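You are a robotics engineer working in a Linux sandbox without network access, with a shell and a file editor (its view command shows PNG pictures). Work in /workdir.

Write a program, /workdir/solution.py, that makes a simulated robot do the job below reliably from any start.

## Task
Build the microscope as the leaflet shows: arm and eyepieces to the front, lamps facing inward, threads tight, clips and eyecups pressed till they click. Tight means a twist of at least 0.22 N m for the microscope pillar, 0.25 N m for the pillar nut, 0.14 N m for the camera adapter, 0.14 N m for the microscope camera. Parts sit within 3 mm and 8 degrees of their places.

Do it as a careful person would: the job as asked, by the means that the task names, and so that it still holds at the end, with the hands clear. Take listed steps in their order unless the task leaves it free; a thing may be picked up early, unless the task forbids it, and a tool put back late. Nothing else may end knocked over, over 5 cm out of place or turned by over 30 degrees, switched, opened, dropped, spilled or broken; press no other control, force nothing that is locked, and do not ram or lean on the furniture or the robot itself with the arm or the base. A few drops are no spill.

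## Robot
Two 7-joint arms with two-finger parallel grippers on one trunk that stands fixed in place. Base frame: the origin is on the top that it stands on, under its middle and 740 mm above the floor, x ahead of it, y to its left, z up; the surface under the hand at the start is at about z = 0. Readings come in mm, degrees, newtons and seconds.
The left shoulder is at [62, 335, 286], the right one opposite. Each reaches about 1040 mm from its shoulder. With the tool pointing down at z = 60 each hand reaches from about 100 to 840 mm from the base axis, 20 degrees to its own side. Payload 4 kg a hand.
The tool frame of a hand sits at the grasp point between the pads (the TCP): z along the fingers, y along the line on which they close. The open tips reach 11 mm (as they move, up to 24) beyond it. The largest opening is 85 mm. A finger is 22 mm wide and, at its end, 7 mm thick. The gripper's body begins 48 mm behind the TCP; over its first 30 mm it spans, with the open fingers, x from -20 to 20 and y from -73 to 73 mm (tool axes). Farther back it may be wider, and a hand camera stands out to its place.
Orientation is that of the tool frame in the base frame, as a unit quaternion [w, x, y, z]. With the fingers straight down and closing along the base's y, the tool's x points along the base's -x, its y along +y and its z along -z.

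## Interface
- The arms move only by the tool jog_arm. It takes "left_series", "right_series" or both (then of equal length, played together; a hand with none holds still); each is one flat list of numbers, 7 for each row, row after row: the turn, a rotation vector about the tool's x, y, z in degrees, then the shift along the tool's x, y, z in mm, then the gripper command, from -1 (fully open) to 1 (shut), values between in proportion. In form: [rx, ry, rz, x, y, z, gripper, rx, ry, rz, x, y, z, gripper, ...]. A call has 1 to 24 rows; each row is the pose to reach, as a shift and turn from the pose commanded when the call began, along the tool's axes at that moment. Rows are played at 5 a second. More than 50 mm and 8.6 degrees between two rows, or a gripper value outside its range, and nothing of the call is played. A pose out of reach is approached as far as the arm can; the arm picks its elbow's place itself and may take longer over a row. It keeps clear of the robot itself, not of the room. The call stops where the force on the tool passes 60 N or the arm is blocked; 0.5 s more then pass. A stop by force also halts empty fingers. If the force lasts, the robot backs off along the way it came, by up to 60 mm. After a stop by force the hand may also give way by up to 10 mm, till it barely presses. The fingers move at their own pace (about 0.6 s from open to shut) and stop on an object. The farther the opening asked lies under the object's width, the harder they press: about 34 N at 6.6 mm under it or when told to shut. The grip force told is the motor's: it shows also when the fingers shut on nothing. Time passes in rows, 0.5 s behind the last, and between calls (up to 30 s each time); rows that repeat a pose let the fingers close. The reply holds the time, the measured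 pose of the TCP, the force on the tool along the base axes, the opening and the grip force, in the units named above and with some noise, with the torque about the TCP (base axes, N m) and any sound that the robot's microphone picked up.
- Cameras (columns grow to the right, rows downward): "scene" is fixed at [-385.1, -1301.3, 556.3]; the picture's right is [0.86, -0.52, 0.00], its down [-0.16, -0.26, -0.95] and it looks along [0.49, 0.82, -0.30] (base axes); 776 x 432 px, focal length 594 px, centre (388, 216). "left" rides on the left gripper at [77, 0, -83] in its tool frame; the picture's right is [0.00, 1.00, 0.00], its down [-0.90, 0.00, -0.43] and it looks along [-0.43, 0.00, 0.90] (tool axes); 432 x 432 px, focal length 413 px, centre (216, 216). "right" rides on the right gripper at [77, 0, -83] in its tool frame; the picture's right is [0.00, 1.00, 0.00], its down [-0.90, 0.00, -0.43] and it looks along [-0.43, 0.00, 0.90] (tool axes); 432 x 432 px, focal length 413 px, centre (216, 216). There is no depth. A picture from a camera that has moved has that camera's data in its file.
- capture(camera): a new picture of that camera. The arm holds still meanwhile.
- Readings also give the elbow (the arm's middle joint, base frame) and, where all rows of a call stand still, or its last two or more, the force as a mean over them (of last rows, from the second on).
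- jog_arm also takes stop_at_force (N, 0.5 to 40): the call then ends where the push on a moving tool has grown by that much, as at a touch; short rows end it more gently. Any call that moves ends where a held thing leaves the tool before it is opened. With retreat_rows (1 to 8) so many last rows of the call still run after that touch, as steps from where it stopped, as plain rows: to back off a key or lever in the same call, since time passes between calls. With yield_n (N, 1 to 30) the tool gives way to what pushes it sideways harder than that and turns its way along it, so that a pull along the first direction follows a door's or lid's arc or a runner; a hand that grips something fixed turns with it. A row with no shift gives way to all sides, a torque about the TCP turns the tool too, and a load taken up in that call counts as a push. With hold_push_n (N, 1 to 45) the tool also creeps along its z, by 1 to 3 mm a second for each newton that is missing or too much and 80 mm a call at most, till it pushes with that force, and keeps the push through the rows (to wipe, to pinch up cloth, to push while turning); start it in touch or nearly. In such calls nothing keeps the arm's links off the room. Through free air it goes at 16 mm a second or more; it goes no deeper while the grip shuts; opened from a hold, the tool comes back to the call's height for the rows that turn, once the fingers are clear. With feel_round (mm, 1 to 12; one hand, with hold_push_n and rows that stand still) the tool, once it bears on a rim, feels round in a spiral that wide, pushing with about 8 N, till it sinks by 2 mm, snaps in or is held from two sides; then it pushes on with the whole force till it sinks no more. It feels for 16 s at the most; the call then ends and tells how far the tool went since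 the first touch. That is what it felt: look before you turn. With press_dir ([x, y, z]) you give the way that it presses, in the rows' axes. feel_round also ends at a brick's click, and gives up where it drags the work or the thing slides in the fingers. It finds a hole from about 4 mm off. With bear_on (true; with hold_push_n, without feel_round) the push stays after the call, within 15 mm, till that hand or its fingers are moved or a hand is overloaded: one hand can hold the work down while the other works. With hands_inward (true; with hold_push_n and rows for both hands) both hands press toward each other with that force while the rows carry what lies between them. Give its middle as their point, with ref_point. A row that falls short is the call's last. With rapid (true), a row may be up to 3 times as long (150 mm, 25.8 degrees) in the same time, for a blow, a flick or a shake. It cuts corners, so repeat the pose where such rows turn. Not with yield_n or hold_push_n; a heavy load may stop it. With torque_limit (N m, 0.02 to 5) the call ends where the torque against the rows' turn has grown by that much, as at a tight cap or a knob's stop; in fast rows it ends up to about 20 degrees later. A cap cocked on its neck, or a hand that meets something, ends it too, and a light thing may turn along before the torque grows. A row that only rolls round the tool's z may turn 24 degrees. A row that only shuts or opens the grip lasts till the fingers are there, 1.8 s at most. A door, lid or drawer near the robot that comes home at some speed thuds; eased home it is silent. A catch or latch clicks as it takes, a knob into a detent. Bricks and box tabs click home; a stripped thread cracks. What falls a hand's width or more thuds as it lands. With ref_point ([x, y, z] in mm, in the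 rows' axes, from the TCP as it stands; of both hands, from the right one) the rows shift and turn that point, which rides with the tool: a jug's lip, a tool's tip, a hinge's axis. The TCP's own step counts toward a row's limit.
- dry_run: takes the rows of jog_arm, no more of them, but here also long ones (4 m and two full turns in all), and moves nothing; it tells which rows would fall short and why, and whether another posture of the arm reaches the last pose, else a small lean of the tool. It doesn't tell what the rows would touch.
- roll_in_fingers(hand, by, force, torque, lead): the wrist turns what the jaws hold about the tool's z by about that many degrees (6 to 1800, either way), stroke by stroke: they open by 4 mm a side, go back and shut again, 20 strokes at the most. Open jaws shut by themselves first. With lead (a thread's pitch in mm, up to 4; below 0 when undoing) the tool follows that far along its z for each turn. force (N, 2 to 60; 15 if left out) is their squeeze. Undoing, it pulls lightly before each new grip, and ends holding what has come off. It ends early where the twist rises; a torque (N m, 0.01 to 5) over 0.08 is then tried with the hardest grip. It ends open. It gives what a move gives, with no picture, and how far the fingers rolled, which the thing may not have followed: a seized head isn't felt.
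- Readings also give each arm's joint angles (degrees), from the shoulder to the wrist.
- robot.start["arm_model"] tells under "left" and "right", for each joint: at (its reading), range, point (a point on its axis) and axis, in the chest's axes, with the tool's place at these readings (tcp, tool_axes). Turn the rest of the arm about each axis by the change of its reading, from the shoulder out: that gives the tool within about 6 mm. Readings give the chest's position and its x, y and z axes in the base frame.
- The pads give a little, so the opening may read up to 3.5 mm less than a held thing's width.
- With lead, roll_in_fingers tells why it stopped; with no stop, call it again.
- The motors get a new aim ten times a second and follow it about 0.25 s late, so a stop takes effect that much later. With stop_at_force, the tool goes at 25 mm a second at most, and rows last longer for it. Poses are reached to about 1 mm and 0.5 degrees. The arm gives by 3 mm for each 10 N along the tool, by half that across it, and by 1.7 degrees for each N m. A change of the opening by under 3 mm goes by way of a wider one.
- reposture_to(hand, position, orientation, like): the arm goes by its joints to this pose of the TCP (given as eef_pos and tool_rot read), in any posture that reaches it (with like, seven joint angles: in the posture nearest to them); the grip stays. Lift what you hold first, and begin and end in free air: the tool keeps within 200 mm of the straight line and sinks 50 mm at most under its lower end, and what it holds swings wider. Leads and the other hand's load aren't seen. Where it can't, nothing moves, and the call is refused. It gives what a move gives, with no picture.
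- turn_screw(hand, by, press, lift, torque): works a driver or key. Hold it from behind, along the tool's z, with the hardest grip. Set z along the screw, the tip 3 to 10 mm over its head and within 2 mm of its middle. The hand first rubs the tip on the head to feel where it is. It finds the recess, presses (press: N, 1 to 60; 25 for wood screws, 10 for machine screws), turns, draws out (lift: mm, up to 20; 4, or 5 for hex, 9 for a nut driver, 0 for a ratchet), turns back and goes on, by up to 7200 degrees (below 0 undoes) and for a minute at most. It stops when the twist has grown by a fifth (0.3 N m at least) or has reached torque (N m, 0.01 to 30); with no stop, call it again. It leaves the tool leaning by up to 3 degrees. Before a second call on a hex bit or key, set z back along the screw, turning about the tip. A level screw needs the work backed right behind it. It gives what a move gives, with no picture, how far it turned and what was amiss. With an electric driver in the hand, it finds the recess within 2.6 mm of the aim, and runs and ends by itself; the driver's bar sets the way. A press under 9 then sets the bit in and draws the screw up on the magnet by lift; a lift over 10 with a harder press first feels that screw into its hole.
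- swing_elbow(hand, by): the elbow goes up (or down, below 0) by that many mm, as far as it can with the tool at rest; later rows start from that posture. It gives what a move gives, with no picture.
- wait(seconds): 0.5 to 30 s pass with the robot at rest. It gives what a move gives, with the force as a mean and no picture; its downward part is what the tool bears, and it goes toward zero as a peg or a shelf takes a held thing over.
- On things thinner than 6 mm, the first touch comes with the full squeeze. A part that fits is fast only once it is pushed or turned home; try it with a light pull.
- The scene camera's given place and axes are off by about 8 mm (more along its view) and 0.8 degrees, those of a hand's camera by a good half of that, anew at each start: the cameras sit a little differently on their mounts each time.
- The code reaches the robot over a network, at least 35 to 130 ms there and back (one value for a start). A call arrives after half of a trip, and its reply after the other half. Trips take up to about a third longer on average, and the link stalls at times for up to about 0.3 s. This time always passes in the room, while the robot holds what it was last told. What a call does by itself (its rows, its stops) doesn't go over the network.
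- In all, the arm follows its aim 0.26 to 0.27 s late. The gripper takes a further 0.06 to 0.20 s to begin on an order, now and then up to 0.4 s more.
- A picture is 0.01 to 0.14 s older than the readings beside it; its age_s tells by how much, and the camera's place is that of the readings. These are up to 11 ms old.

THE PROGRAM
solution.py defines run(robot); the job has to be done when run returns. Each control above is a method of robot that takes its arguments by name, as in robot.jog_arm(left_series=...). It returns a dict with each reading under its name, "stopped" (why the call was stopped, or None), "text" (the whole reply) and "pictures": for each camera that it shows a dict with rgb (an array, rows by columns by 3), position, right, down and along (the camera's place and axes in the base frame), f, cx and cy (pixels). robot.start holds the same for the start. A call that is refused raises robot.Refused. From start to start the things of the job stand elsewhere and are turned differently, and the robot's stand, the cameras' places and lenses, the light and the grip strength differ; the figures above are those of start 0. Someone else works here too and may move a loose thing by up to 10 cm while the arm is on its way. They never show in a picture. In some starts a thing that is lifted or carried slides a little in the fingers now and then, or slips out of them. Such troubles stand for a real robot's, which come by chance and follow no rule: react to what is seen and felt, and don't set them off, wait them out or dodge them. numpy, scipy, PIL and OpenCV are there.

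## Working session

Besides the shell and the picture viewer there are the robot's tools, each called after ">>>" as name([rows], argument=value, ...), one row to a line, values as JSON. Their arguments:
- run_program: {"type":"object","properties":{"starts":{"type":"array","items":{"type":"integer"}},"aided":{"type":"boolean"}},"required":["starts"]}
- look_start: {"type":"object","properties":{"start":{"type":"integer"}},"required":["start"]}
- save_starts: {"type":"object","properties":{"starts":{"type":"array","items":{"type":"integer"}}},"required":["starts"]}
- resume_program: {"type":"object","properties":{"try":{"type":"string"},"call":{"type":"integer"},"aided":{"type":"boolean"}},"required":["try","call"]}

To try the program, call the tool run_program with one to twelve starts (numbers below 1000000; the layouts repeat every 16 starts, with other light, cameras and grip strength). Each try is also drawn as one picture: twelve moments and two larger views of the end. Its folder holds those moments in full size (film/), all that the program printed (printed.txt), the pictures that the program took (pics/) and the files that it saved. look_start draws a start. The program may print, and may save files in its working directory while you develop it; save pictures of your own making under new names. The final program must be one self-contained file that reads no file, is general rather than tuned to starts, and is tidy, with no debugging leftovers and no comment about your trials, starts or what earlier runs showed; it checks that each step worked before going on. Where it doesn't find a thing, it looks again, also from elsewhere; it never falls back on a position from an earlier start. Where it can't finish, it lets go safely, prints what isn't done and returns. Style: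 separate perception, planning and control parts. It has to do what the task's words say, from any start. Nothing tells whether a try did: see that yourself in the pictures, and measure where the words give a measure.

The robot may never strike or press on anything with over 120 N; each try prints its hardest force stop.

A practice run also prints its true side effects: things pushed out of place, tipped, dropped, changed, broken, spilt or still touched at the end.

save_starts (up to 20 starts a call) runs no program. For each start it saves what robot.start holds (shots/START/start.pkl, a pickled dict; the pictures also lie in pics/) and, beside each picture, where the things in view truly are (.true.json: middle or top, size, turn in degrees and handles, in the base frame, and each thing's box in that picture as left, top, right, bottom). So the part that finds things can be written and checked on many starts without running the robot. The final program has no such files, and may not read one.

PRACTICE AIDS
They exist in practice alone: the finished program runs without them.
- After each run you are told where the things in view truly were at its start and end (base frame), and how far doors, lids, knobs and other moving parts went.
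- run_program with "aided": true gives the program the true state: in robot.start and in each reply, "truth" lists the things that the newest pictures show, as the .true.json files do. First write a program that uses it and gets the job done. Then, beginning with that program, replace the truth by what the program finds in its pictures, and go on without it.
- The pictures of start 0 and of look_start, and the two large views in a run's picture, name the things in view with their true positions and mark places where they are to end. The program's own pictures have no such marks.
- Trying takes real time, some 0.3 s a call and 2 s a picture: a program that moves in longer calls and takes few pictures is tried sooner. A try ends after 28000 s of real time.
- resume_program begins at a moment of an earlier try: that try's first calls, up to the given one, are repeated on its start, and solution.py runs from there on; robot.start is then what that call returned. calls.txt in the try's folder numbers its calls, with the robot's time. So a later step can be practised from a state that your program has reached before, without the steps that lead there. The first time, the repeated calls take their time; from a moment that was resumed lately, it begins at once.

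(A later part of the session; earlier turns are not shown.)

```bash
cd /workdir && cat src/36_finding.py
```

```text
@dataclass(eq=False)
class Part(Body):
    kind: str
    quality: float = 0.0

    @property
    def lean(self):
        return angle_between(self.pose[:3, 2], UP)

    @property
    def plumb(self):
        """Whether it stands square on what bears it, so that its height and its lean are known."""
        return self.lean < 0.5


def usual_pose(kind):
    """How a part stands when it is laid out: in its rack or on the desk."""
    return {'disc': shift(z=12), 'clip': shift(z=6.3), 'lamp': shift(z=3.3) @ turn('y', 3)}.get(kind, np.eye(4))


@lru_cache(maxsize=None)
def resting_poses(kind):
    """The ways in which a part may lie on a flat surface."""
    mesh, poses = MESHES[kind], []
    sideways = [(1, 0, 0)] if SYMMETRY[kind] < 360 else [(0, 1, 0), (0, -1, 0), (1, 0, 0), (-1, 0, 0)]
    for down in [(0, 0, -1), *sideways, (0, 0, 1)]:
        pose = mesh.toppled(np.array(down, float))
        if all(angle_between(pose[2, :3], known[2, :3]) > 20 for known in poses):
            poses.append(shift(*-apply(pose, mesh.mass_centre)[:2]) @ pose)
    return poses[:{'base': 1, 'sleeve': 2, 'collar': 2, 'lamp': 3}.get(kind)]


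class Volume:
    """What some views show at each point of a grid over the desk: the mean likeness to each material,
    and in the last plane whether any of them sees through that point to the desk or to a known thing."""

    CELL, LAYER, LAYERS = 3.0, 5.0, 58

    def __init__(self, views, low, high, known):
        self.low = np.array(low, float)
        self.shape = tuple(np.ceil((high - self.low)[::-1] / self.CELL).astype(int))
        self.planes = np.zeros((self.LAYERS, WOOD + 1, *self.shape), np.uint8)
        self.seen = np.zeros((self.LAYERS, *self.shape), bool)
        images = []
        for view in views:
            clear, heights = view.background(known)
            images.append((np.dstack([view.likeness[..., :WOOD], np.full_like(clear, 255), clear]), heights))
        for layer, planes in enumerate(self.planes):
            z = layer * self.LAYER
            total, clear = np.zeros((*self.shape, WOOD + 1), np.uint16), planes[-1]
            for view, (image, heights) in zip(views, images):
                window, values = self.slice_of(view, cv2.copyTo(image, (heights < z + 4).astype(np.uint8)), z)
                if values is not None:
                    total[window] += values[..., :-1]
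                    clear[window] = np.maximum(clear[window], values[..., -1])
            self.seen[layer] = total[..., -1] > 200
            planes[:WOOD] = (total[..., :-1] * (255 / np.maximum(total[..., -1:], 330, dtype=np.float32))).transpose(2, 0, 1)

    def slice_of(self, view, image, z):
        """The window of the grid that a view covers at a height, and what its image holds there."""
        corners = view.on_plane([[0, 0], [0, 1], [1, 0], [1, 1]] * view.size, z)[:, :2]
        cells = np.clip((corners - self.low) / self.CELL, 0, self.shape[::-1]).astype(int)
        (left, top), (right, bottom) = cells.min(0), cells.max(0)
        if left == right or top == bottom or view.eye[2] < z + 40:
            return None, None
        origin = np.r_[self.low + self.CELL * np.array([left, top]), z]
        lens = np.array([[view.focal, 0, view.centre[0]], [0, view.focal, view.centre[1]], [0, 0, 1]])
        warp = lens @ view.pose[:3, :3].T @ np.c_[self.CELL * np.eye(3)[:, :2], origin - view.eye]
        values = cv2.warpPerspective(image, warp, (int(right - left), int(bottom - top)),
                                     flags=cv2.INTER_LINEAR | cv2.WARP_INVERSE_MAP)
        return np.s_[top:bottom, left:right], values

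    def places(self, mask):
        return self.low + self.CELL * np.argwhere(mask)[:, ::-1]

    def footprints(self, bodies, margin=0):
        """The cells under some bodies."""
        mask = np.zeros(self.shape, np.uint8)
        for body in bodies:
            cells = np.rint((body.cloud[:, :2] - self.low) / self.CELL).astype(np.int32)
            cv2.fillConvexPoly(mask, cv2.convexHull(cells), 1)
        return cv2.distanceTransform(1 - mask, cv2.DIST_L2, 3) <= margin / self.CELL

    def mean_over(self, points, channel=-1):
        """For each place of the grid, the mean of a plane at points that lie so far from it."""
        cells = np.rint(points / [self.CELL, self.CELL, self.LAYER]).astype(int)
        rows, columns = self.shape
        total = np.zeros(self.shape, np.uint16)
        for u, v, layer in cells:
            if abs(u) < columns and abs(v) < rows and layer < self.LAYERS:
                total[max(-v, 0):rows - max(v, 0), max(-u, 0):columns - max(u, 0)] += \
                    self.planes[layer, channel, max(v, 0):rows - max(-v, 0), max(u, 0):columns - max(-u, 0)]
        return total * np.float32(1 / 255 / len(points))

    def candidates(self, kind, rest, allowed, count=15):
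        """The likeliest poses on the allowed cells, with their scores, of a part that lies as in the given pose."""
        patches, shell, core = probes(MESHES[kind], rest)
        strictness = np.clip(120 / (np.ptp(shell[:, 2]) + 5), 1, 6)     # a tall part hides what is round it
        period = SYMMETRY[kind] if rest[2, 2] ** 2 > 0.999 else 360
        yaws = np.linspace(0, period, int(np.radians(period) * np.abs(shell[:, :2]).max() / 7) + 1, endpoint=False)
        best, best_yaw = np.zeros((2, 2, *self.shape), np.float32)
        for yaw in yaws:
            turned, half = turn('z', yaw), int(yaw // 180)
            score = self.mean_over(apply(turned, shell)) ** strictness * (1 - 0.8 * self.mean_over(apply(turned, core)))
            for material, points in patches:
                score *= self.mean_over(apply(turned, points), material) ** (1 / len(patches))
            best_yaw[half, score > best[half]] = yaw
            best[half] = np.maximum(best[half], score * allowed)
        found = []
        while len(found) < count and best.max() > 0.03:
            half, v, u = peak = np.unravel_index(best.argmax(), best.shape)
            found.append((best[peak], shift(*self.low + self.CELL * np.array([u, v])) @ turn('z', best_yaw[peak]) @ rest))
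            cv2.circle(best[half], (int(u), int(v)), 5, 0, -1)
        return found

    def clutter(self, known):
        """Points on the things that aren't known, as high as they may be, and all places that they cover."""
        solid = np.logical_and.accumulate((self.planes[:, -1] < 128) | ~self.seen)
        covered = solid[0] & self.seen[0] & ~self.footprints(known, 12)
        bulky = cv2.morphologyEx(covered.astype(np.uint8), cv2.MORPH_OPEN, np.ones((4, 4), np.uint8))
        heights = cv2.dilate((solid.sum(0) * bulky).astype(np.uint8), np.ones((2, 2), np.uint8)) * self.LAYER
        lowest = cv2.erode(heights, np.ones((7, 7), np.uint8))
        sparse = np.zeros(self.shape, bool)
        sparse[::3, ::3] = True
        layers = [np.insert(self.places(sparse & (heights >= z) & (lowest < z + 10)), 2, z, axis=1)
                  for z in np.arange(10, self.LAYERS * self.LAYER + 1, 10)]
        return np.vstack(layers), self.places(covered | ~self.seen[0])


def probes(mesh, pose):
    """Patches of points on the top of a solid with their materials, points in the air round it, and points in it."""
    points, faces = mesh.scatter(2000)
    points, normals = apply(pose, points), mesh.normals[faces] @ pose[:3, :3].T
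    materials, plan = mesh.materials[faces], cKDTree(points[:, :2])
    cover = np.array([points[close, 2].max() for close in plan.query_ball_point(points[:, :2], 2)])
    order = np.argsort(-points[:, 2])
    highest = order[np.unique(np.floor(points[order, :2] / 2), axis=0, return_index=True)[1]]
    top = np.isin(np.arange(len(points)), highest) & (normals[:, 2] > -0.1) & (cover < points[:, 2] + 4)
    upper = points[:, 2] > points[top, 2].max() - 25
    patches = [(material, points[top & (materials == material) & (upper == high)])
               for material in set(materials) for high in (True, False)]
    patches = [(material, thinned(patch, 30)) for material, patch in patches if len(patch) > 0.08 * top.sum()]
    free = np.all([plan.query((points + distance * normals)[:, :2])[0] > 3.5 for distance in (5.5, 25)], axis=0)
    shell = points + 5.5 * normals
    return patches, thinned(shell[free & (shell[:, 2] > points[:, 2].min())], 70), thinned(points[top] - 2 * UP, 30)


def thinned(items, count):
    return items[np.random.default_rng(0).permutation(len(items))[:count]]


def pixel_index(pixels):
    return tuple(np.rint(pixels).astype(int).T[::-1])


def near(bodies, body, distance=200):
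    """The other bodies within a distance of one."""
    return [other for other in bodies if other is not body
            and np.linalg.norm(other.middle[:2] - body.middle[:2]) < distance + other.mesh.radius]


def colour_match(body, views, known):
    """The share of a body's surface that has the right colour in the views."""
    points, faces = body.mesh.scatter(400)
    points, normals = apply(body.pose, points), body.mesh.normals[faces] @ body.pose[:3, :3].T
    right, total = 0.0, 1e-6
    for view in views:
        pixels, _ = view.project(points)
        weights = (unit(view.eye - points) * normals).sum(1) * view.inside(pixels)
        shown = np.flatnonzero(weights > 0.2)
        shown = shown[~view.hidden(points[shown], [body, *near(known, body), *view.own_parts])]
        materials = body.mesh.materials[faces[shown]]
        likeness = view.likeness[pixel_index(pixels[shown])] / 255
        match = likeness[np.arange(len(shown)), materials]
        mirrored = np.where(materials == CHROME, likeness[:, WOOD] * (normals[shown, 2] < 0.6), 0)
        right += weights[shown] @ np.maximum(match, mirrored)
        total += weights[shown].sum()
    return right / total


def contour_match(body, views, known):
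    """The share of a body's contour that lies on edges of the views, and the share with the background beside it."""
    sums = np.full(3, 1e-6)
    for view in views:
        outline = Outline(body, view, near(known, body), 3)
        if len(outline.index):
            beside = outline.pixels + 3.5 * outline.normals
            behind = view.eye + view.rays(beside) * (outline.depths + 2 * body.mesh.radius)[:, None]
            weights = outline.weights * outline.rim * ~view.hidden(behind, [body, *view.own_parts])
            fitness = outline.nearest(np.zeros(len(weights)), 1.2)[1]
            sums += weights.sum(), weights @ fitness, weights @ view.background(known)[0][pixel_index(beside)] / 255
    return sums[1:] / max(sums[0], 40)


def views_of(body, views, known=(), count=4):
    """The views that show a body best."""
    top = np.r_[body.middle[:2], body.cloud[:, 2].max()]

    def shows(view):
        pixel, depth = view.project(body.middle)
        return depth > 60 and view.inside(pixel, 8) and not view.hidden(top[None], view.own_parts + near(known, body))[0]

    def distance(view):
        pixel, depth = view.project(body.middle)
        return depth * (1 + (np.abs(pixel - view.centre).max() / view.centre[0]) ** 4)

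    return sorted(filter(shows, views), key=distance)[:count]


def examine(kind, pose, views, known, freedom=1.0):
    """Fits a part near a pose and judges how well it explains the views.
    The freedom tells how far its height and its lean may still be off."""
    part = Part(MESHES[kind], pose, kind)
    views, others = views_of(part, views, known), near(known, part)
    turning = 250 / part.mesh.radius if SYMMETRY[kind] or 5 < part.lean < 175 else 0
    freedom *= not part.plumb
    if kind == 'lamp' and part.lean < 10:
        others.append(Body(SOCKET, level_pose(pose)))
    for _ in range(2 if views else 0):
        fit = fit_pose(part, views, [2.5, 2.5, 1.5 * freedom, 2.5 * freedom, 2.5 * freedom, turning], others)
        moved, part.pose = gap(part.pose, fit.pose), fit.pose
        edged, free = contour_match(part, views, known)
        part.quality = np.sqrt(fit.support * edged * free * colour_match(part, views, known))
        part.quality *= 1 - min(3 * sunk_share(part, others), 0.6)
        if part.quality < 0.2 or (moved[0] < 3 and moved[1] < turning + 1):
            break
    part.pose = shift(z=max(-part.cloud[:, 2].min(), 0)) @ part.pose
    return part


def polished(part, views, known):
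    """The part fitted on, free to lean on other things, for as long as that explains the views better."""
    best = part
    for _ in range(4):
        part = examine(part.kind, part.pose @ turn('x', 0.6 * part.plumb), views, known, freedom=2.5)
        if part.quality > best.quality + (0.08 if best.plumb else 0.01):
            best = part
        elif part.quality < best.quality + 0.01:
            break
    return best


def grounded(part, others):
    """The pose of a part that seems to float, let down on to what is under it."""
    points, below = part.cloud, np.vstack([[[0, 0, -1]], *(other.cloud for other in others)])
    columns = cKDTree(below[:, :2]).query_ball_point(points[:, :2], 2.5)
    gaps = [z - below[column, 2][below[column, 2] < z + 3].max(initial=0) for z, column in zip(points[:, 2], columns)]
    return shift(z=-np.clip(min(gaps), 0, 5)) @ part.pose


def sunk_share(part, others):
    """The share of a part that would be in the desk or in other things."""
    points = thinned(part.cloud, 300)
    sunk = points[:, 2] < -2.5
    for other in near(others, part, part.mesh.radius):
        sunk |= other.mesh.depths(apply(inverse(other.pose), points)) > 2.5
    return sunk.mean()


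def overlap(part, other):
    """Whether two parts claim much of the same room."""
    small, large = sorted((part.cloud, other.cloud), key=len)
    return (cKDTree(large).query(small, distance_upper_bound=3)[0] < 3).mean() > 0.4


def find_racks(parts, views):
    """The racks, found from the parts that stand in them."""
    lamps, discs, clips = ([part.pose for part in parts if part.kind == kind and part.lean < 8 and part.pose[2, 3] > least]
                           for kind, least in (('lamp', 1.5), ('disc', 8), ('clip', 5)))
    guesses = [[Body(LAMP_RACK, level_pose(lamp) @ shift(y=-y)) for lamp in lamps for y in SOCKETS],
               [Body(DISC_RACK, shift(*disc[:2, 3]) @ turn('z', heading(clip[:2, 3] - disc[:2, 3]) - heading(post)))
                for disc in discs for clip in clips for post in POSTS
                if abs(np.linalg.norm(clip[:2, 3] - disc[:2, 3]) - np.hypot(*post)) < 5]]
    racks = []
    for bodies in filter(None, guesses):
        fits = [fit_pose(body, views_of(body, views), [1, 1, 0, 0, 0, 1.5], near(parts, body), body.pose) for body in bodies]
        racks.append(Body(bodies[0].mesh, max(fits, key=lambda fit: fit.support).pose))
    return racks


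class Desk:
    """What is known of the desk: the parts, loose or built, the things that stay, and the clutter."""

    LOW, HIGH = np.array([-60, -1050]), np.array([760, 500])
    SURE, LIKELY, POSSIBLE = 0.58, 0.48, 0.36       # how well a part must explain the views

    def __init__(self, shoulders):
        self.fixtures = [Body(MAST, np.eye(4)), *(Body(PEDESTAL, shift(*shoulder[:2])) for shoulder in shoulders)]
        self.racks, self.parts, self.built = [], [], {}
        self.held = None
        self.lost, self.mistakes, self.doubted, self.base_in_doubt = [], [], [], False
        self.clutter, self.covered = np.zeros((0, 3)), np.zeros((0, 2))

    def things(self, without=()):
        return [body for body in self.fixtures + self.racks + self.parts if body not in (*without, self.held)]

    def loose(self):
        return [part for part in self.parts if part not in self.built.values() and part is not self.held]

    def missing(self):
        wanted = Counter(['base', *(step.kind for step in STEPS)])
        return wanted - Counter(part.kind for part in self.parts)

    def take_stock(self, views):
        """Finds the parts, their racks and the clutter in views of the whole desk."""
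        for least, tries in ((self.SURE, 8), (self.LIKELY, 30)):
            self.search(views, self.LOW, self.HIGH, least, tries)
        self.racks += [rack for rack in find_racks(self.loose(), views) if all(rack.mesh is not old.mesh for old in self.racks)]
        for part in self.loose():
            places = self.rack_places(part.kind)
            if places and min(gap(part.pose, place)[0] for place in places) > 6:
                self.parts.remove(part)
        self.search(views, self.LOW, self.HIGH, self.POSSIBLE, 50, fallen=True)
        clutter, self.covered = Volume(views, self.LOW, self.HIGH, self.things()).clutter(self.things())
        self.clutter = clutter[clutter[:, 0] > 110]

    def search_near(self, views, place, reach, hints=()):
        """Looks for the missing parts round a place, also where they were believed to be."""
        low, high = np.maximum(place[:2] - reach, self.LOW), np.minimum(place[:2] + reach, self.HIGH)
        if not hints:
            self.search(views, low, high, self.SURE + 0.05, 6)
        self.search(views, low, high, self.LIKELY if len(views) < 2 else self.POSSIBLE, 30, fallen=True, hints=hints)

    def search(self, views, low, high, least, tries, fallen=False, hints=()):
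        """Adds the missing parts that show between two corners of the desk."""
        missing, known = self.missing(), self.things()
        if not missing:
            return
        volume, pool = Volume(views, low, high, known), []
        for kind, count in missing.items():
            found, good = [], []
            for pose in [hint.pose for hint in hints if hint.kind == kind] + self.rack_places(kind) \
                    + self.guesses(volume, kind, fallen)[:tries]:
                found.append(examine(kind, pose, views, known))
                if found[-1].quality > 0.62 and not any(overlap(found[-1], part) for part in good):
                    good.append(found[-1])
                if len(good) == count and not fallen:
                    break
            found.sort(key=lambda part: -part.quality)
            pool += [polished(part, views, known) if fallen and rank < 4 * count and part.quality > 0.15 else part
                     for rank, part in enumerate(found)]
        for part in sorted(pool, key=lambda part: -part.quality * part.mesh.radius ** 0.1 * (1 if part.lean < 135 else 0.8)):
            rivals = self.loose() + [other for other in [*self.built.values(), *self.mistakes] if other.kind == part.kind]
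            if (part.quality > least + 0.12 * (part.kind == 'clip') and self.missing()[part.kind]
                    and not any(overlap(part, other) for other in near(rivals, part, 100))):
                self.parts.append(part)
                if part.kind == 'base':
                    self.built['base'] = part
                elif hints and not part.plumb:
                    part.pose = grounded(part, near(known, part, part.mesh.radius))

    def racks_of(self, kind):
        return [rack for rack in self.racks if rack.mesh is {'lamp': LAMP_RACK, 'clip': DISC_RACK}.get(kind)]

    def rack_places(self, kind):
        """The poses that a part may have in its rack."""
        places = [shift(y=y) for y in SOCKETS] if kind == 'lamp' else \
            [shift(*post) @ turn('z', yaw) for post in POSTS for yaw in range(0, 360, 20)]
        return [rack.pose @ place @ usual_pose(kind) for rack in self.racks_of(kind) for place in places]

    def guesses(self, volume, kind, fallen):
        """Poses at which a part may be, the likeliest first."""
        base, racks = [self.built['base']] if 'base' in self.built else [], self.racks_of(kind)
        on_base = volume.footprints(base)
        free = ~volume.footprints([part for part in self.things() if isinstance(part, Part) and part not in base
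                                   and part.cloud[:, 2].min() < 60 and part.kind != 'disc'] + self.fixtures[1:])
        options = [] if racks else [(usual_pose(kind), free & ~on_base, 1)]
        if fallen:
            regions = (0, ~on_base, 1), (20, on_base, 1), (0, volume.footprints(racks, 45) & ~on_base, 3)
            options += [(shift(z=z) @ pose, free & cells, weight) for pose in resting_poses(kind)
                        for z, cells, weight in regions if cells.any()]
        found = []
        for rest, allowed, weight in options:
            for score, pose in volume.candidates(kind, rest, allowed, 15 if fallen else 30):
                centre = apply(pose, MESHES[kind].mass_centre)
                raised = any(over(rack, centre) for rack in self.racks) and not np.allclose(rest, usual_pose(kind))
                found.append((score * weight, shift(z=3 if raised else 0) @ pose))
        return [pose for _, pose in sorted(found, key=lambda entry: -entry[0])]

    def review(self, views, wanted=None):
        """Checks the loose parts that the views show well, and forgets those that aren't there any more.
        A part that isn't wanted now is doubted only once at a place, since clutter may hide it."""
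        for part in self.loose():
            known = self.things([part])
            showing = [view for view in views_of(part, views, known) if part is wanted or shows_well(view, part, known)]
            if showing:
                seen = examine(part.kind, part.pose, showing, known, freedom=0.4)
                if part is wanted and seen.quality < 0.33:
                    self.forget(part)
                elif part is wanted or gap(seen.pose, part.pose)[0] > 3 and seen.quality > self.LIKELY:
                    part.pose, part.quality = seen.pose, seen.quality
                elif seen.quality < 0.2 and all(np.linalg.norm(part.middle - place) > 10 for place in self.doubted):
                    self.doubted.append(part.middle)
                    self.forget(part)

    def forget(self, part):
        self.parts.remove(part)
        self.lost.append(part.middle)

    def move_built(self, name, pose):
        """Notes a new pose of a built part, and of all that is built on it."""
        change = pose @ inverse(self.built[name].pose)
        moved = {name}
        for step in STEPS:
            if step.onto in moved and step.name in self.built:
                moved.add(step.name)
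        for other in moved:
            self.built[other].pose = change @ self.built[other].pose

    def free_places(self, radius):
        """Places with nothing but the bare desk within a radius."""
        taken = cKDTree(np.vstack([self.covered, *(body.cloud[:, :2] for body in self.things())]))
        grid = np.mgrid[90:600:30, -800:400:30].reshape(2, -1).T.astype(float)
        return grid[taken.query(grid)[0] > radius]

    def places_near(self, wish, radius, keep_off):
        """Free places for a thing with a radius, well apart and away from some points, first those near a wish."""
        places = []
        for margin, count in ((55, 5), (25, 9)):
            for place in sorted(self.free_places(radius + margin), key=lambda place: np.linalg.norm(place - wish[:2])):
                if (len(places) < count and all(np.linalg.norm(place - other) > 80 for other in places)
                        and all(np.linalg.norm(place - point[:2]) > radius + 110 for point in keep_off)):
                    places.append(place)
        return places

    def back_wall(self):
        """Points that bound the room behind the parts, which the cameras don't look at."""
        x = max([625, *(part.middle[0] for part in self.parts if part is not self.held)]) + 75
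        return np.mgrid[x:x + 1, -1100:800:30, 0:720:30].reshape(3, -1).T


def over(body, point):
    local = apply(inverse(body.pose), point)
    return (local[:2] > body.mesh.low[:2]).all() and (local[:2] < body.mesh.high[:2]).all()


def shows_well(view, body, known):
    """Whether a view shows most of a body, and from above."""
    points = thinned(body.cloud, 60)
    shown = view.inside(view.project(points)[0], 6) & ~view.hidden(points, view.own_parts + near(known, body))
    return shown.mean() > 0.8 and angle_between(view.eye - body.middle, UP) < 48
```

```bash
cd /workdir && cat src/62_crew.py src/60_control.py
```

```text
class Crew:
    """Both arms at the desk.  One moves and looks while the other waits out of its way."""

    PARKS = {'left': (35, 330, 400, 0, 0, 0), 'right': (-80, 400, 380, 0, 0, 0)}
    HUBS = {'left': (-15, 400, 420, 0, 0, 0), 'right': (10, 400, 420, 0, 0, 0)}

    # For the parts that show their places well: how far they may have shifted and turned,
    # and how many pixels of their outline it takes to tell.
    PLAY = {'base': (1.2, 0.4, 150), 'clip': (0.7, 6, 80), 'arm': (1.2, 2, 500), 'zoom': (1.0, 0, 250),
            'head': (1.2, 6, 500), 'camera': (0.7, 4, 150)}

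    def __init__(self, robot):
        readings, self.refusal = dict(robot.start), robot.Refused
        self.sounds, self.offsets = [], itertools.cycle((40, -50, 90, 0))
        self.hands = {side: Hand(robot, readings, self.sounds, side) for side in self.PARKS}
        self.parks = {side: hand.linkage.pose(self.PARKS[side]) for side, hand in self.hands.items()}
        self.desk = Desk([hand.linkage.shoulder for hand in self.hands.values()])
        self.planner = Planner({side: hand.linkage for side, hand in self.hands.items()},
                               {side: hand.mount for side, hand in self.hands.items()})

    def other(self, hand):
        return self.hands['left' if hand.side == 'right' else 'right']

    def heard_last(self, *sounds):
        return bool(self.sounds) and self.sounds[-1] in sounds

    def room(self, side, without=(), clutter=True, slack=0.0):
        """What an arm must keep clear of."""
        other = self.other(self.hands[side])
        return Room([arm_cloud(other.linkage, self.parks[other.side]), self.desk.back_wall(),
                     self.desk.clutter[:None if clutter else 0], *(body.cloud for body in self.desk.things(without))], slack)

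    def rooms(self, without=(), clutter=True, slack=0.0):
        return {side: self.room(side, without, clutter, slack) for side in self.hands}

    def stops(self, part, wish, keep_off=(), held=False):
        """Stations on free places at which a part may be put down, as near to a wish as may be.
        For a part that is held already there are more turns, and as a last resort the way it was found."""
        rests = [part.mesh.toppled(np.array(side, float)) for side in STEADY_SIDES[part.kind]]
        fees = [2.5 if rest[2, 2] > 0.999 else 4.0 if SYMMETRY[part.kind] else 5.5 for rest in rests]
        stations = []
        for rest, fee in [*zip(rests, fees), *[(part.pose, 15.0)] * held]:
            points = apply(rest, part.mesh.cloud)
            rest = shift(*-apply(rest, part.mesh.middle)[:2], -points[:, 2].min()) @ rest
            radius = np.linalg.norm(apply(rest, part.mesh.cloud)[:, :2 if fee < 15 else 3], axis=1).max()
            period = SYMMETRY[part.kind] if rest[2, 2] > 0.999 and not held else 360
            stations += [Station(shift(*place) @ turn('z', yaw) @ rest, 40 * UP, fee=fee + rank / 20)
                         for rank, place in enumerate(self.desk.places_near(wish, radius, keep_off))
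                         for yaw in range(0, period, 45) or (0,)]
        return stations

    def route(self, hand, start, goal, boxes, without=(), loaded=False):
        """The poses of a clear way for a hand, or None."""
        routers = (Router(hand.linkage, self.room(hand.side, without, clutter), boxes, start, goal) for clutter in (True, False))
        return next(filter(None, (router.find(loaded) for router in routers)), None)

    def passage(self, hand, goal, boxes, loaded=False):
        """A clear way from where a hand is.  If the arm can't follow the nearest one, it leads
        back to where the hand came from or through the free air ahead, where that helps."""
        nearest = self.route(hand, hand.pose, goal, boxes, loaded=loaded)
        if nearest and hand.reaches(spaced(nearest, 20)):
            return nearest
        hub = hand.linkage.pose(self.HUBS[hand.side])
        for stops in ([hand.came_from], [hub], [hand.came_from, hub]):
            legs = [self.route(hand, a, b, boxes) for a, b in zip([hand.pose, *stops], [*stops, goal])]
            if all(legs) and hand.reaches(spaced(sum(legs, []), 23)):
                log('detour', hand.side, len(stops), stops[0] is hub)  #DEV
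                return sum(legs, [])
        log('no passage', hand.side, bool(nearest), hand.robot.last_text)  #DEV
        return nearest

    def travel(self, hand, goal, load=None):
        """Takes a hand, with the bounds of its load, to a pose, over the things in between."""
        if goal is not self.parks[hand.side]:
            self.park(self.other(hand))
        boxes = hand_boxes(85) if load is None else np.vstack([hand_boxes(hand.width), load])
        for _ in range(3):
            if load is None and hand.contorted:
                self.untwist(hand)
            route = self.passage(hand, goal, boxes, loaded=load is not None)
            if route is None:
                raise Trouble('there is no clear way for the arm')
            stopped = hand.follow(route)
            if stopped:
                raise Trouble(f'the {hand.side} arm was stopped: {stopped}')
            hand.raise_elbow()
            distance, angle = gap(hand.pose, goal)
            if distance < 8 and angle < 4:
                hand.came_from = route[0] if gap(route[0], goal)[0] > 100 else hand.came_from
                return
            log('short', hand.side, distance, angle, hand.read('joint angles'), hand.readings['text'][-300:])  #DEV
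        self.planner.shunned.append((hand.side, goal @ shift(z=STAND_OFF), 3.0))
        raise Trouble(f'the {hand.side} arm fell short of its goal')

    def untwist(self, hand):
        """Brings an arm back to its usual kind of posture, if it can get high enough over the things round it."""
        high = hand.linkage.pose((hand.linkage.posture(self.parks[hand.side])[0], 400, 480, 0, 0, 0))
        points = np.vstack([self.desk.clutter, *(part.cloud for part in self.desk.parts)])
        top = points[np.linalg.norm(points[:, :2] - hand.pose[:2, 3], axis=1) < 400, 2].max(initial=0)
        if hand.pose[2, 3] < top + 100:
            hand.follow(self.route(hand, hand.pose, shift(z=top + 120 - hand.pose[2, 3]) @ hand.pose, hand_boxes(85))
                        or [hand.pose] * 2)
        log('untwist', hand.side, hand.pose[:3, 3], top, hand.read('joint angles'))  #DEV
        if hand.pose[2, 3] > top + 70:
            with contextlib.suppress(self.refusal):
                hand.reposture(high)

    def park(self, hand):
        if gap(hand.pose, self.parks[hand.side])[0] > 20:
            self.travel(hand, self.parks[hand.side])

    def get_ready(self):
        """Brings both arms to their waiting places with the elbows up, and notes how hard they grip."""
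        for hand in self.hands.values():
            hand.slide((390 - hand.pose[2, 3]) * UP)
        forces = []
        for side in ('right', 'left'):
            hand = self.hands[side]
            try:
                hand.reposture(self.parks[side])
            except hand.robot.Refused:
                self.park(hand)
            hand.set_opening(0)
            forces.append(float(hand.read('finger_force')))
            hand.aim_fingers(85)
        self.planner.strength = max(forces)
        log('strength', forces)  #DEV

    def look_at(self, target, distance, slant, roll, sides=None):
        """A view of a target in a list, which is empty if no arm can take it."""
        target = np.array(target, float)
        options = [(*self.planner.viewpoint(side, self.room(side), target, distance, slant, roll), side)
                   for side in sides or self.hands]
        cost, pose, side = min(options, key=lambda option: option[0])
        if cost > 3.5:
            log('no viewpoint', target, distance, slant, roll, cost)  #DEV
            return []
        self.hands[side].aim_fingers(85)
        try:
            self.travel(self.hands[side], pose)
        except Trouble as trouble:
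            print(f'A look is left out: {trouble}.')
            return []
        return [self.hands[side].look()]

    def survey(self, offset=0):
        """Views of the whole desk, row by row, and of its front edge."""
        views = []
        for side, rows, edge in (('left', (290, 100, -90), [(50, -150)]),
                                 ('right', (-850, -660, -470, -280), [(50, 150), (0, -560)])):
            for number, y in enumerate(rows):
                way = 1 if number % 2 else -1
                for x, slant, roll in [(130, 22, -45), (330, 10, 0), (530, 0, 45)][::-way]:
                    views += self.look_at((x + offset / 3, y - offset, 0), 470, slant, roll * way, [side])
            for x, y in edge:
                views += self.look_at((x, y + offset / 3, 0), 470, 0, offset / 2, [side])
        return views

    def calibrate(self, views):
        errors = calibrate(views, {side: hand.mount_error for side, hand in self.hands.items()})
        for side, hand in self.hands.items():
            hand.mount_error = errors[side]
            log('mount', side, to_twist(errors[side]))  #DEV

    def take_stock(self):
        """Finds the parts, and finds from close looks at the bare desk how the cameras sit."""
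        views = self.survey()
        self.calibrate(views)
        self.desk.take_stock(views)
        log_parts(self.desk, views)  #DEV
        if self.desk.missing():
            views += self.survey(offset=80)
            self.calibrate(views)
            self.desk.take_stock(views)
            log_parts(self.desk, views)  #DEV
        for side in ('right', 'left'):
            for place in self.bare_places(side)[:4]:
                close = [view for roll in (-70, 0, 70) for view in self.look_at(place, 190, 25.5, roll, [side])]
                views += close
                if len(close) == 3:
                    break
        self.calibrate(views)
        if 'base' not in self.desk.built:
            raise Trouble('the base is not to be seen')
        self.locate('base', views_of(self.desk.built['base'], views, count=8), loose=True)

    def bare_places(self, side):
        """Free places of the desk, first those that an arm reaches with ease."""
        shoulder = self.hands[side].linkage.shoulder
        places = [np.r_[place, 0] for radius in (90, 60) for place in sorted(
            self.desk.free_places(radius), key=lambda place: abs(np.linalg.norm(place - shoulder[:2]) - 450))]
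        room = self.room(side)
        return list(itertools.islice((place for place in places if all(
            self.planner.viewpoint(side, room, place, 190, 25.5, roll)[0] < 1 for roll in (-70, 0, 70))), 4))

    def look_round(self, target, distance, rolls=(-70, 0, 70)):
        """Views of a target from several sides."""
        views = [view for roll in rolls for view in self.look_at(target, distance, 20, roll)]
        if len(views) < 2:
            views += [view for roll in rolls for view in self.look_at(target, distance + 110, 10, roll)]
        return views

    def locate(self, name, views, loose=False):
        """Corrects the place of a built part from views, by way of the nearest part that shows it well;
        returns whether they showed it.  If the look is loose or the fit poor, it may have moved farther."""
        desk = self.desk
        while desk.built[name].kind not in self.PLAY:
            name = STEP_OF[name].onto
        part, others = desk.built[name], [other for other in desk.built.values() if other is not desk.built[name]]
        play, turning, length = self.PLAY[part.kind]

        def fits(mesh, scale, yaws):
            return [fit_pose(Body(mesh, part.pose @ turn('z', yaw * turning)), views, [scale * play] * 2 + [0, 0, 0, turning],
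                             others, part.pose) for yaw in yaws if views]

        fit = max(fits(LANDMARKS[part.kind], 1, [0]), key=lambda fit: fit.support, default=Fit(part.pose, 0, 0))
        if loose or fit.support < 0.45:
            wider = max(fits(LANDMARKS[part.kind], 2, (0, -2.5, 2.5, -5, 5)), key=lambda fit: fit.support, default=fit)
            fit = wider if wider.support > fit.support + 0.05 else fit
        log('locate', name, to_twist(inverse(part.pose) @ fit.pose), fit.support, round(fit.length), keep=views and (Body(LANDMARKS[part.kind], fit.pose), *views))  #DEV
        if fit.length > length and fit.support > 0.33:
            desk.move_built(name, fit.pose)
            return True
        if fit.length > length and name == 'base' and fits(part.mesh, 2, [0])[0].support < 0.33:
            desk.base_in_doubt = True
            raise Trouble('the base is not where it was')
        return False

    def find_base(self):
        """Looks for the base, and for what is built on it, round where it was."""
        desk, base = self.desk, self.desk.built['base']
        views = self.look_round(base.middle, 480)
        known = desk.things(desk.built.values())
        volume = Volume(views, base.middle[:2] - 260, base.middle[:2] + 260, known)
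        guesses = [base.pose, *(pose for _, pose in volume.candidates('base', np.eye(4), True, 8))]
        fits = [fit_pose(Body(base.mesh, pose), views, [3, 3, 0, 0, 0, 2], known) for pose in guesses]
        best = max(fits, key=lambda fit: fit.support - gap(fit.pose, base.pose)[1] / 1000)
        log('find base', to_twist(inverse(base.pose) @ best.pose), best.support)  #DEV
        if best.support > 0.35:
            desk.move_built('base', best.pose)
        desk.base_in_doubt = False
        self.locate('base', views, loose=True)
        top = list(desk.built)[-1]
        self.locate(top, self.look_round(desk.built[top].middle, 280, (-45, 45)), loose=True)

    def find_in_guide(self, step, seat, least=Desk.LIKELY):
        """A part that was lost near its seat and is in the guide there, or None."""
        desk = self.desk
        if not desk.lost or np.linalg.norm(desk.lost[-1][:2] - seat[:2, 3]) > 130:
            return None
        views = self.look_round(apply(seat, MESHES[step.kind].middle), 200 + MESHES[step.kind].radius)
        heights = np.arange(0, min(step.mouth, 24) + 1, 2.0)
        yaws = range(-30, 31, 15) if step.kind in ('clip', 'arm', 'head', 'camera') else (0,)
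        part = max((examine(step.kind, seat @ shift(z=z) @ turn('z', yaw), views, desk.things(), 0.3)
                    for z in heights for yaw in yaws), key=lambda part: part.quality)
        offset = to_twist(inverse(seat) @ part.pose)
        log('in guide', offset, part.quality, keep=views and (part, *views))  #DEV
        if part.quality < least or np.linalg.norm(offset[:2]) > 4:
            return None
        desk.parts.append(part)
        desk.lost.pop()
        return part

    def find_missing(self):
        """Looks for the missing parts: round where they were last, then all over the desk."""
        desk = self.desk
        while desk.lost:
            place = desk.lost.pop()
            if desk.missing():
                views = self.look_round(place * [1, 1, 0], 430)
                desk.review(views)
                desk.search_near(views, place, 220)
                log_parts(desk, views)  #DEV
        if desk.missing():
            views = self.survey(next(self.offsets))
            desk.review(views)
            desk.take_stock(views)
            desk.lost.clear()
            if desk.missing():
                desk.mistakes.clear()
            log_parts(desk, views)  #DEV

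    def inspect(self, part):
        """Takes a close look at a part that lies askew or was poorly seen, and finds it anew."""
        views = self.look_round(part.middle, 200 + part.mesh.radius)
        if len(views) > 1:
            self.desk.forget(part)
            self.desk.search_near(views, part.middle, 40 + part.mesh.radius, [part])
            log_parts(self.desk, views, part.kind)  #DEV
            if self.desk.missing()[part.kind]:
                self.desk.mistakes.append(part)
                raise Trouble(f'the {part.kind} is not where it seemed to be')
            self.desk.lost.pop()
            part = [other for other in self.desk.parts if other.kind == part.kind][-1]
        return part


# ======================================================================
# Control
# ======================================================================

class Trouble(Exception):
    """Something didn't go as planned."""


class OutOfReach(Trouble):
    """No hand can get at a part."""


def spaced(poses, count):
    return [poses[i] for i in np.unique(np.linspace(0, len(poses) - 1, count).astype(int))]


def paced(poses, stride, swing):
    """Poses along a path, one for each row, that start and end gently."""
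    costs = [max(distance / stride, angle / swing) for distance, angle in map(gap, poses, poses[1:])]
    marks = np.r_[0, np.cumsum(costs)] + 1e-9 * np.arange(len(poses))
    count = int(np.ceil(marks[-1] + (1.2 if marks[-1] > 1 else 0)))
    paces = np.minimum(np.minimum(np.arange(count), np.arange(count)[::-1]) * 0.6 + 0.4, 1)
    places = np.interp(np.cumsum(paces) / paces.sum() * marks[-1], marks, np.arange(len(poses)))
    return [between(poses[i], poses[i + 1], place - i) for place in places for i in [min(int(place), len(poses) - 2)]]


class Hand:
    """An arm with its gripper and its camera."""

    GIVE = np.array([0.15, 0.15, 0.3])      # mm for each N along the tool's axes

    def __init__(self, robot, readings, sounds, side):
        self.robot, self.readings, self.sounds, self.side = robot, readings, sounds, side
        self.linkage = Linkage(robot.start, side)
        self.mount = inverse(self.pose) @ View(robot.start['pictures'][side], side).told
        self.mount_error = np.eye(4)
        self.command = -1.0
        self.came_from = self.pose

    def read(self, name):
        return np.array(self.readings[f'{self.side}_{name}'], float)

    @property
    def pose(self):
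        return make_pose(Rotation.from_quat(np.roll(self.read('tool_rot'), -1)).as_matrix(), self.read('eef_pos'))

    @property
    def width(self):
        return float(self.read('width'))

    @property
    def roll(self):
        return self.read('joint angles')[6] * self.linkage.signs[6]

    def deflection(self, force):
        """How far a force on the tool moves it."""
        axes = self.pose[:3, :3]
        return axes @ (self.GIVE * (force @ axes))

    def call(self, control, **arguments):
        reply = getattr(self.robot, control)(**arguments)
        self.readings.update(reply)
        self.sounds += re.findall('snap|click|pop', str(reply.get('sound') or reply.get('heard') or ''))
        return reply

    def series(self, moves, commands=None):
        """The rows for some moves, with turns that go on past half a turn."""
        values, last = [], np.zeros(3)
        for move, command in zip(moves, commands or itertools.repeat(self.command)):
            offset, rotation = np.split(to_twist(move), 2)
            last = min(rotation, rotation - 360 * unit(rotation), key=lambda vector: np.linalg.norm(vector - last))
            values += [*last, *offset, command]
        return {f'{self.side}_series': [float(value) for value in values]}

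    def play(self, poses, widths=None, **options):
        """Plays a row for each pose, with the fingers at some widths or as they were last aimed.
        Returns why the rows were stopped, or None."""
        origin = self.pose
        commands = [self.aim_fingers(width) for width in widths] if widths else [self.command] * len(poses)
        for first in range(0, len(poses), 23):
            chunk = slice(first, first + 23)
            stopped = self.call('jog_arm', **self.series(inverse(origin) @ poses[chunk], commands[chunk]), **options)['stopped']
            if stopped:
                return stopped
            origin = poses[chunk][-1]
        return None

    def reaches(self, poses):
        """Whether the arm could go through some poses."""
        try:
            return 'fall short' not in self.robot.dry_run(**self.series(inverse(self.pose) @ poses))['text']
        except self.robot.Refused:
            return False

    def follow(self, poses, stride=46.0, **options):
        return self.play(paced(poses, stride, 8.0), **options)

    def glide(self, goal, stride=46.0, **options):
        return self.follow([self.pose, goal], stride, **options)

    def slide(self, vector, stride=46.0, **options):
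        """Moves by a vector given in the base frame."""
        return self.glide(shift(*vector) @ self.pose, stride, **options)

    def twist(self, centre, degrees, pace, **options):
        """Turns clockwise about the upright line through a point."""
        shares = np.linspace(0, 1, int(np.ceil(abs(degrees) / pace)) + 1)[1:]
        return self.play([shift(*centre[:2]) @ turn('z', -degrees * share) @ shift(*-centre[:2]) @ self.pose
                          for share in shares], **options)

    def press(self, direction, force):
        self.play([self.pose] * 4, hold_push_n=force, press_dir=(direction @ self.pose[:3, :3]).tolist())

    def bear_down(self, force):
        """Presses down till the force is reached, also if the fingers first slide along what they hold."""
        for _ in range(4):
            self.press(-UP, force)
            if self.read('ft_force')[2] > 0.85 * force:
                break

    def rest(self):
        """Waits a moment, and returns the mean force on the tool."""
        self.call('wait', seconds=0.5)
        return self.read('mean force')

    def torque_about(self, centre):
        """The torque on the tool about the upright line through a point."""
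        return np.cross(self.pose[:3, 3] - centre, self.read('ft_force'))[2] / 1000 + self.read('torque')[2]

    def settle(self, goal, tolerance=0.4):
        """Trims the pose till it is at the goal."""
        self.rest()
        for _ in range(3):
            distance, angle = gap(self.pose, goal)
            if distance < tolerance and angle < 0.3:
                break
            self.glide(goal)

    def aim_fingers(self, width):
        """Sets the opening that the fingers take during the next move."""
        self.command = float(np.clip(1 - width / 42.5, -1, 1))
        return self.command

    def set_opening(self, width):
        self.aim_fingers(width)
        self.play([self.pose] * 2)
        for _ in range(4):
            before = self.width
            self.rest()
            if abs(self.width - before) < 0.7:
                break

    def look(self):
        for _ in range(4):
            before = self.pose
            self.rest()
            if gap(before, self.pose)[0] < 0.5:
                break
        picture = self.robot.capture(camera=self.side)['pictures'][self.side]
        fingers = Body(Mesh([block(*box, DARK) for box in finger_boxes(self.width)]), self.pose)
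        return View(picture, self.side, self.mount_error, [fingers])

    def reposture(self, goal):
        rotation = np.roll(Rotation.from_matrix(goal[:3, :3]).as_quat(), 1)
        self.call('reposture_to', hand=self.side, position=goal[:3, 3].tolist(), orientation=rotation.tolist(),
                  like=(self.linkage.joints(goal) * self.linkage.signs).tolist())

    @property
    def contorted(self):
        """Whether the arm has got into another kind of posture than the one that the plans count on."""
        return abs(wrap(self.read('joint angles')[0] - self.linkage.joints(self.pose)[0] * self.linkage.signs[0])) > 60

    def raise_elbow(self):
        """Brings the elbow back up if it has swung aside."""
        joints = self.linkage.joints(self.pose)
        if np.linalg.norm(self.read('elbow') - self.linkage.elbow(joints)) > 60:
            self.call('swing_elbow', hand=self.side, by=300)
```

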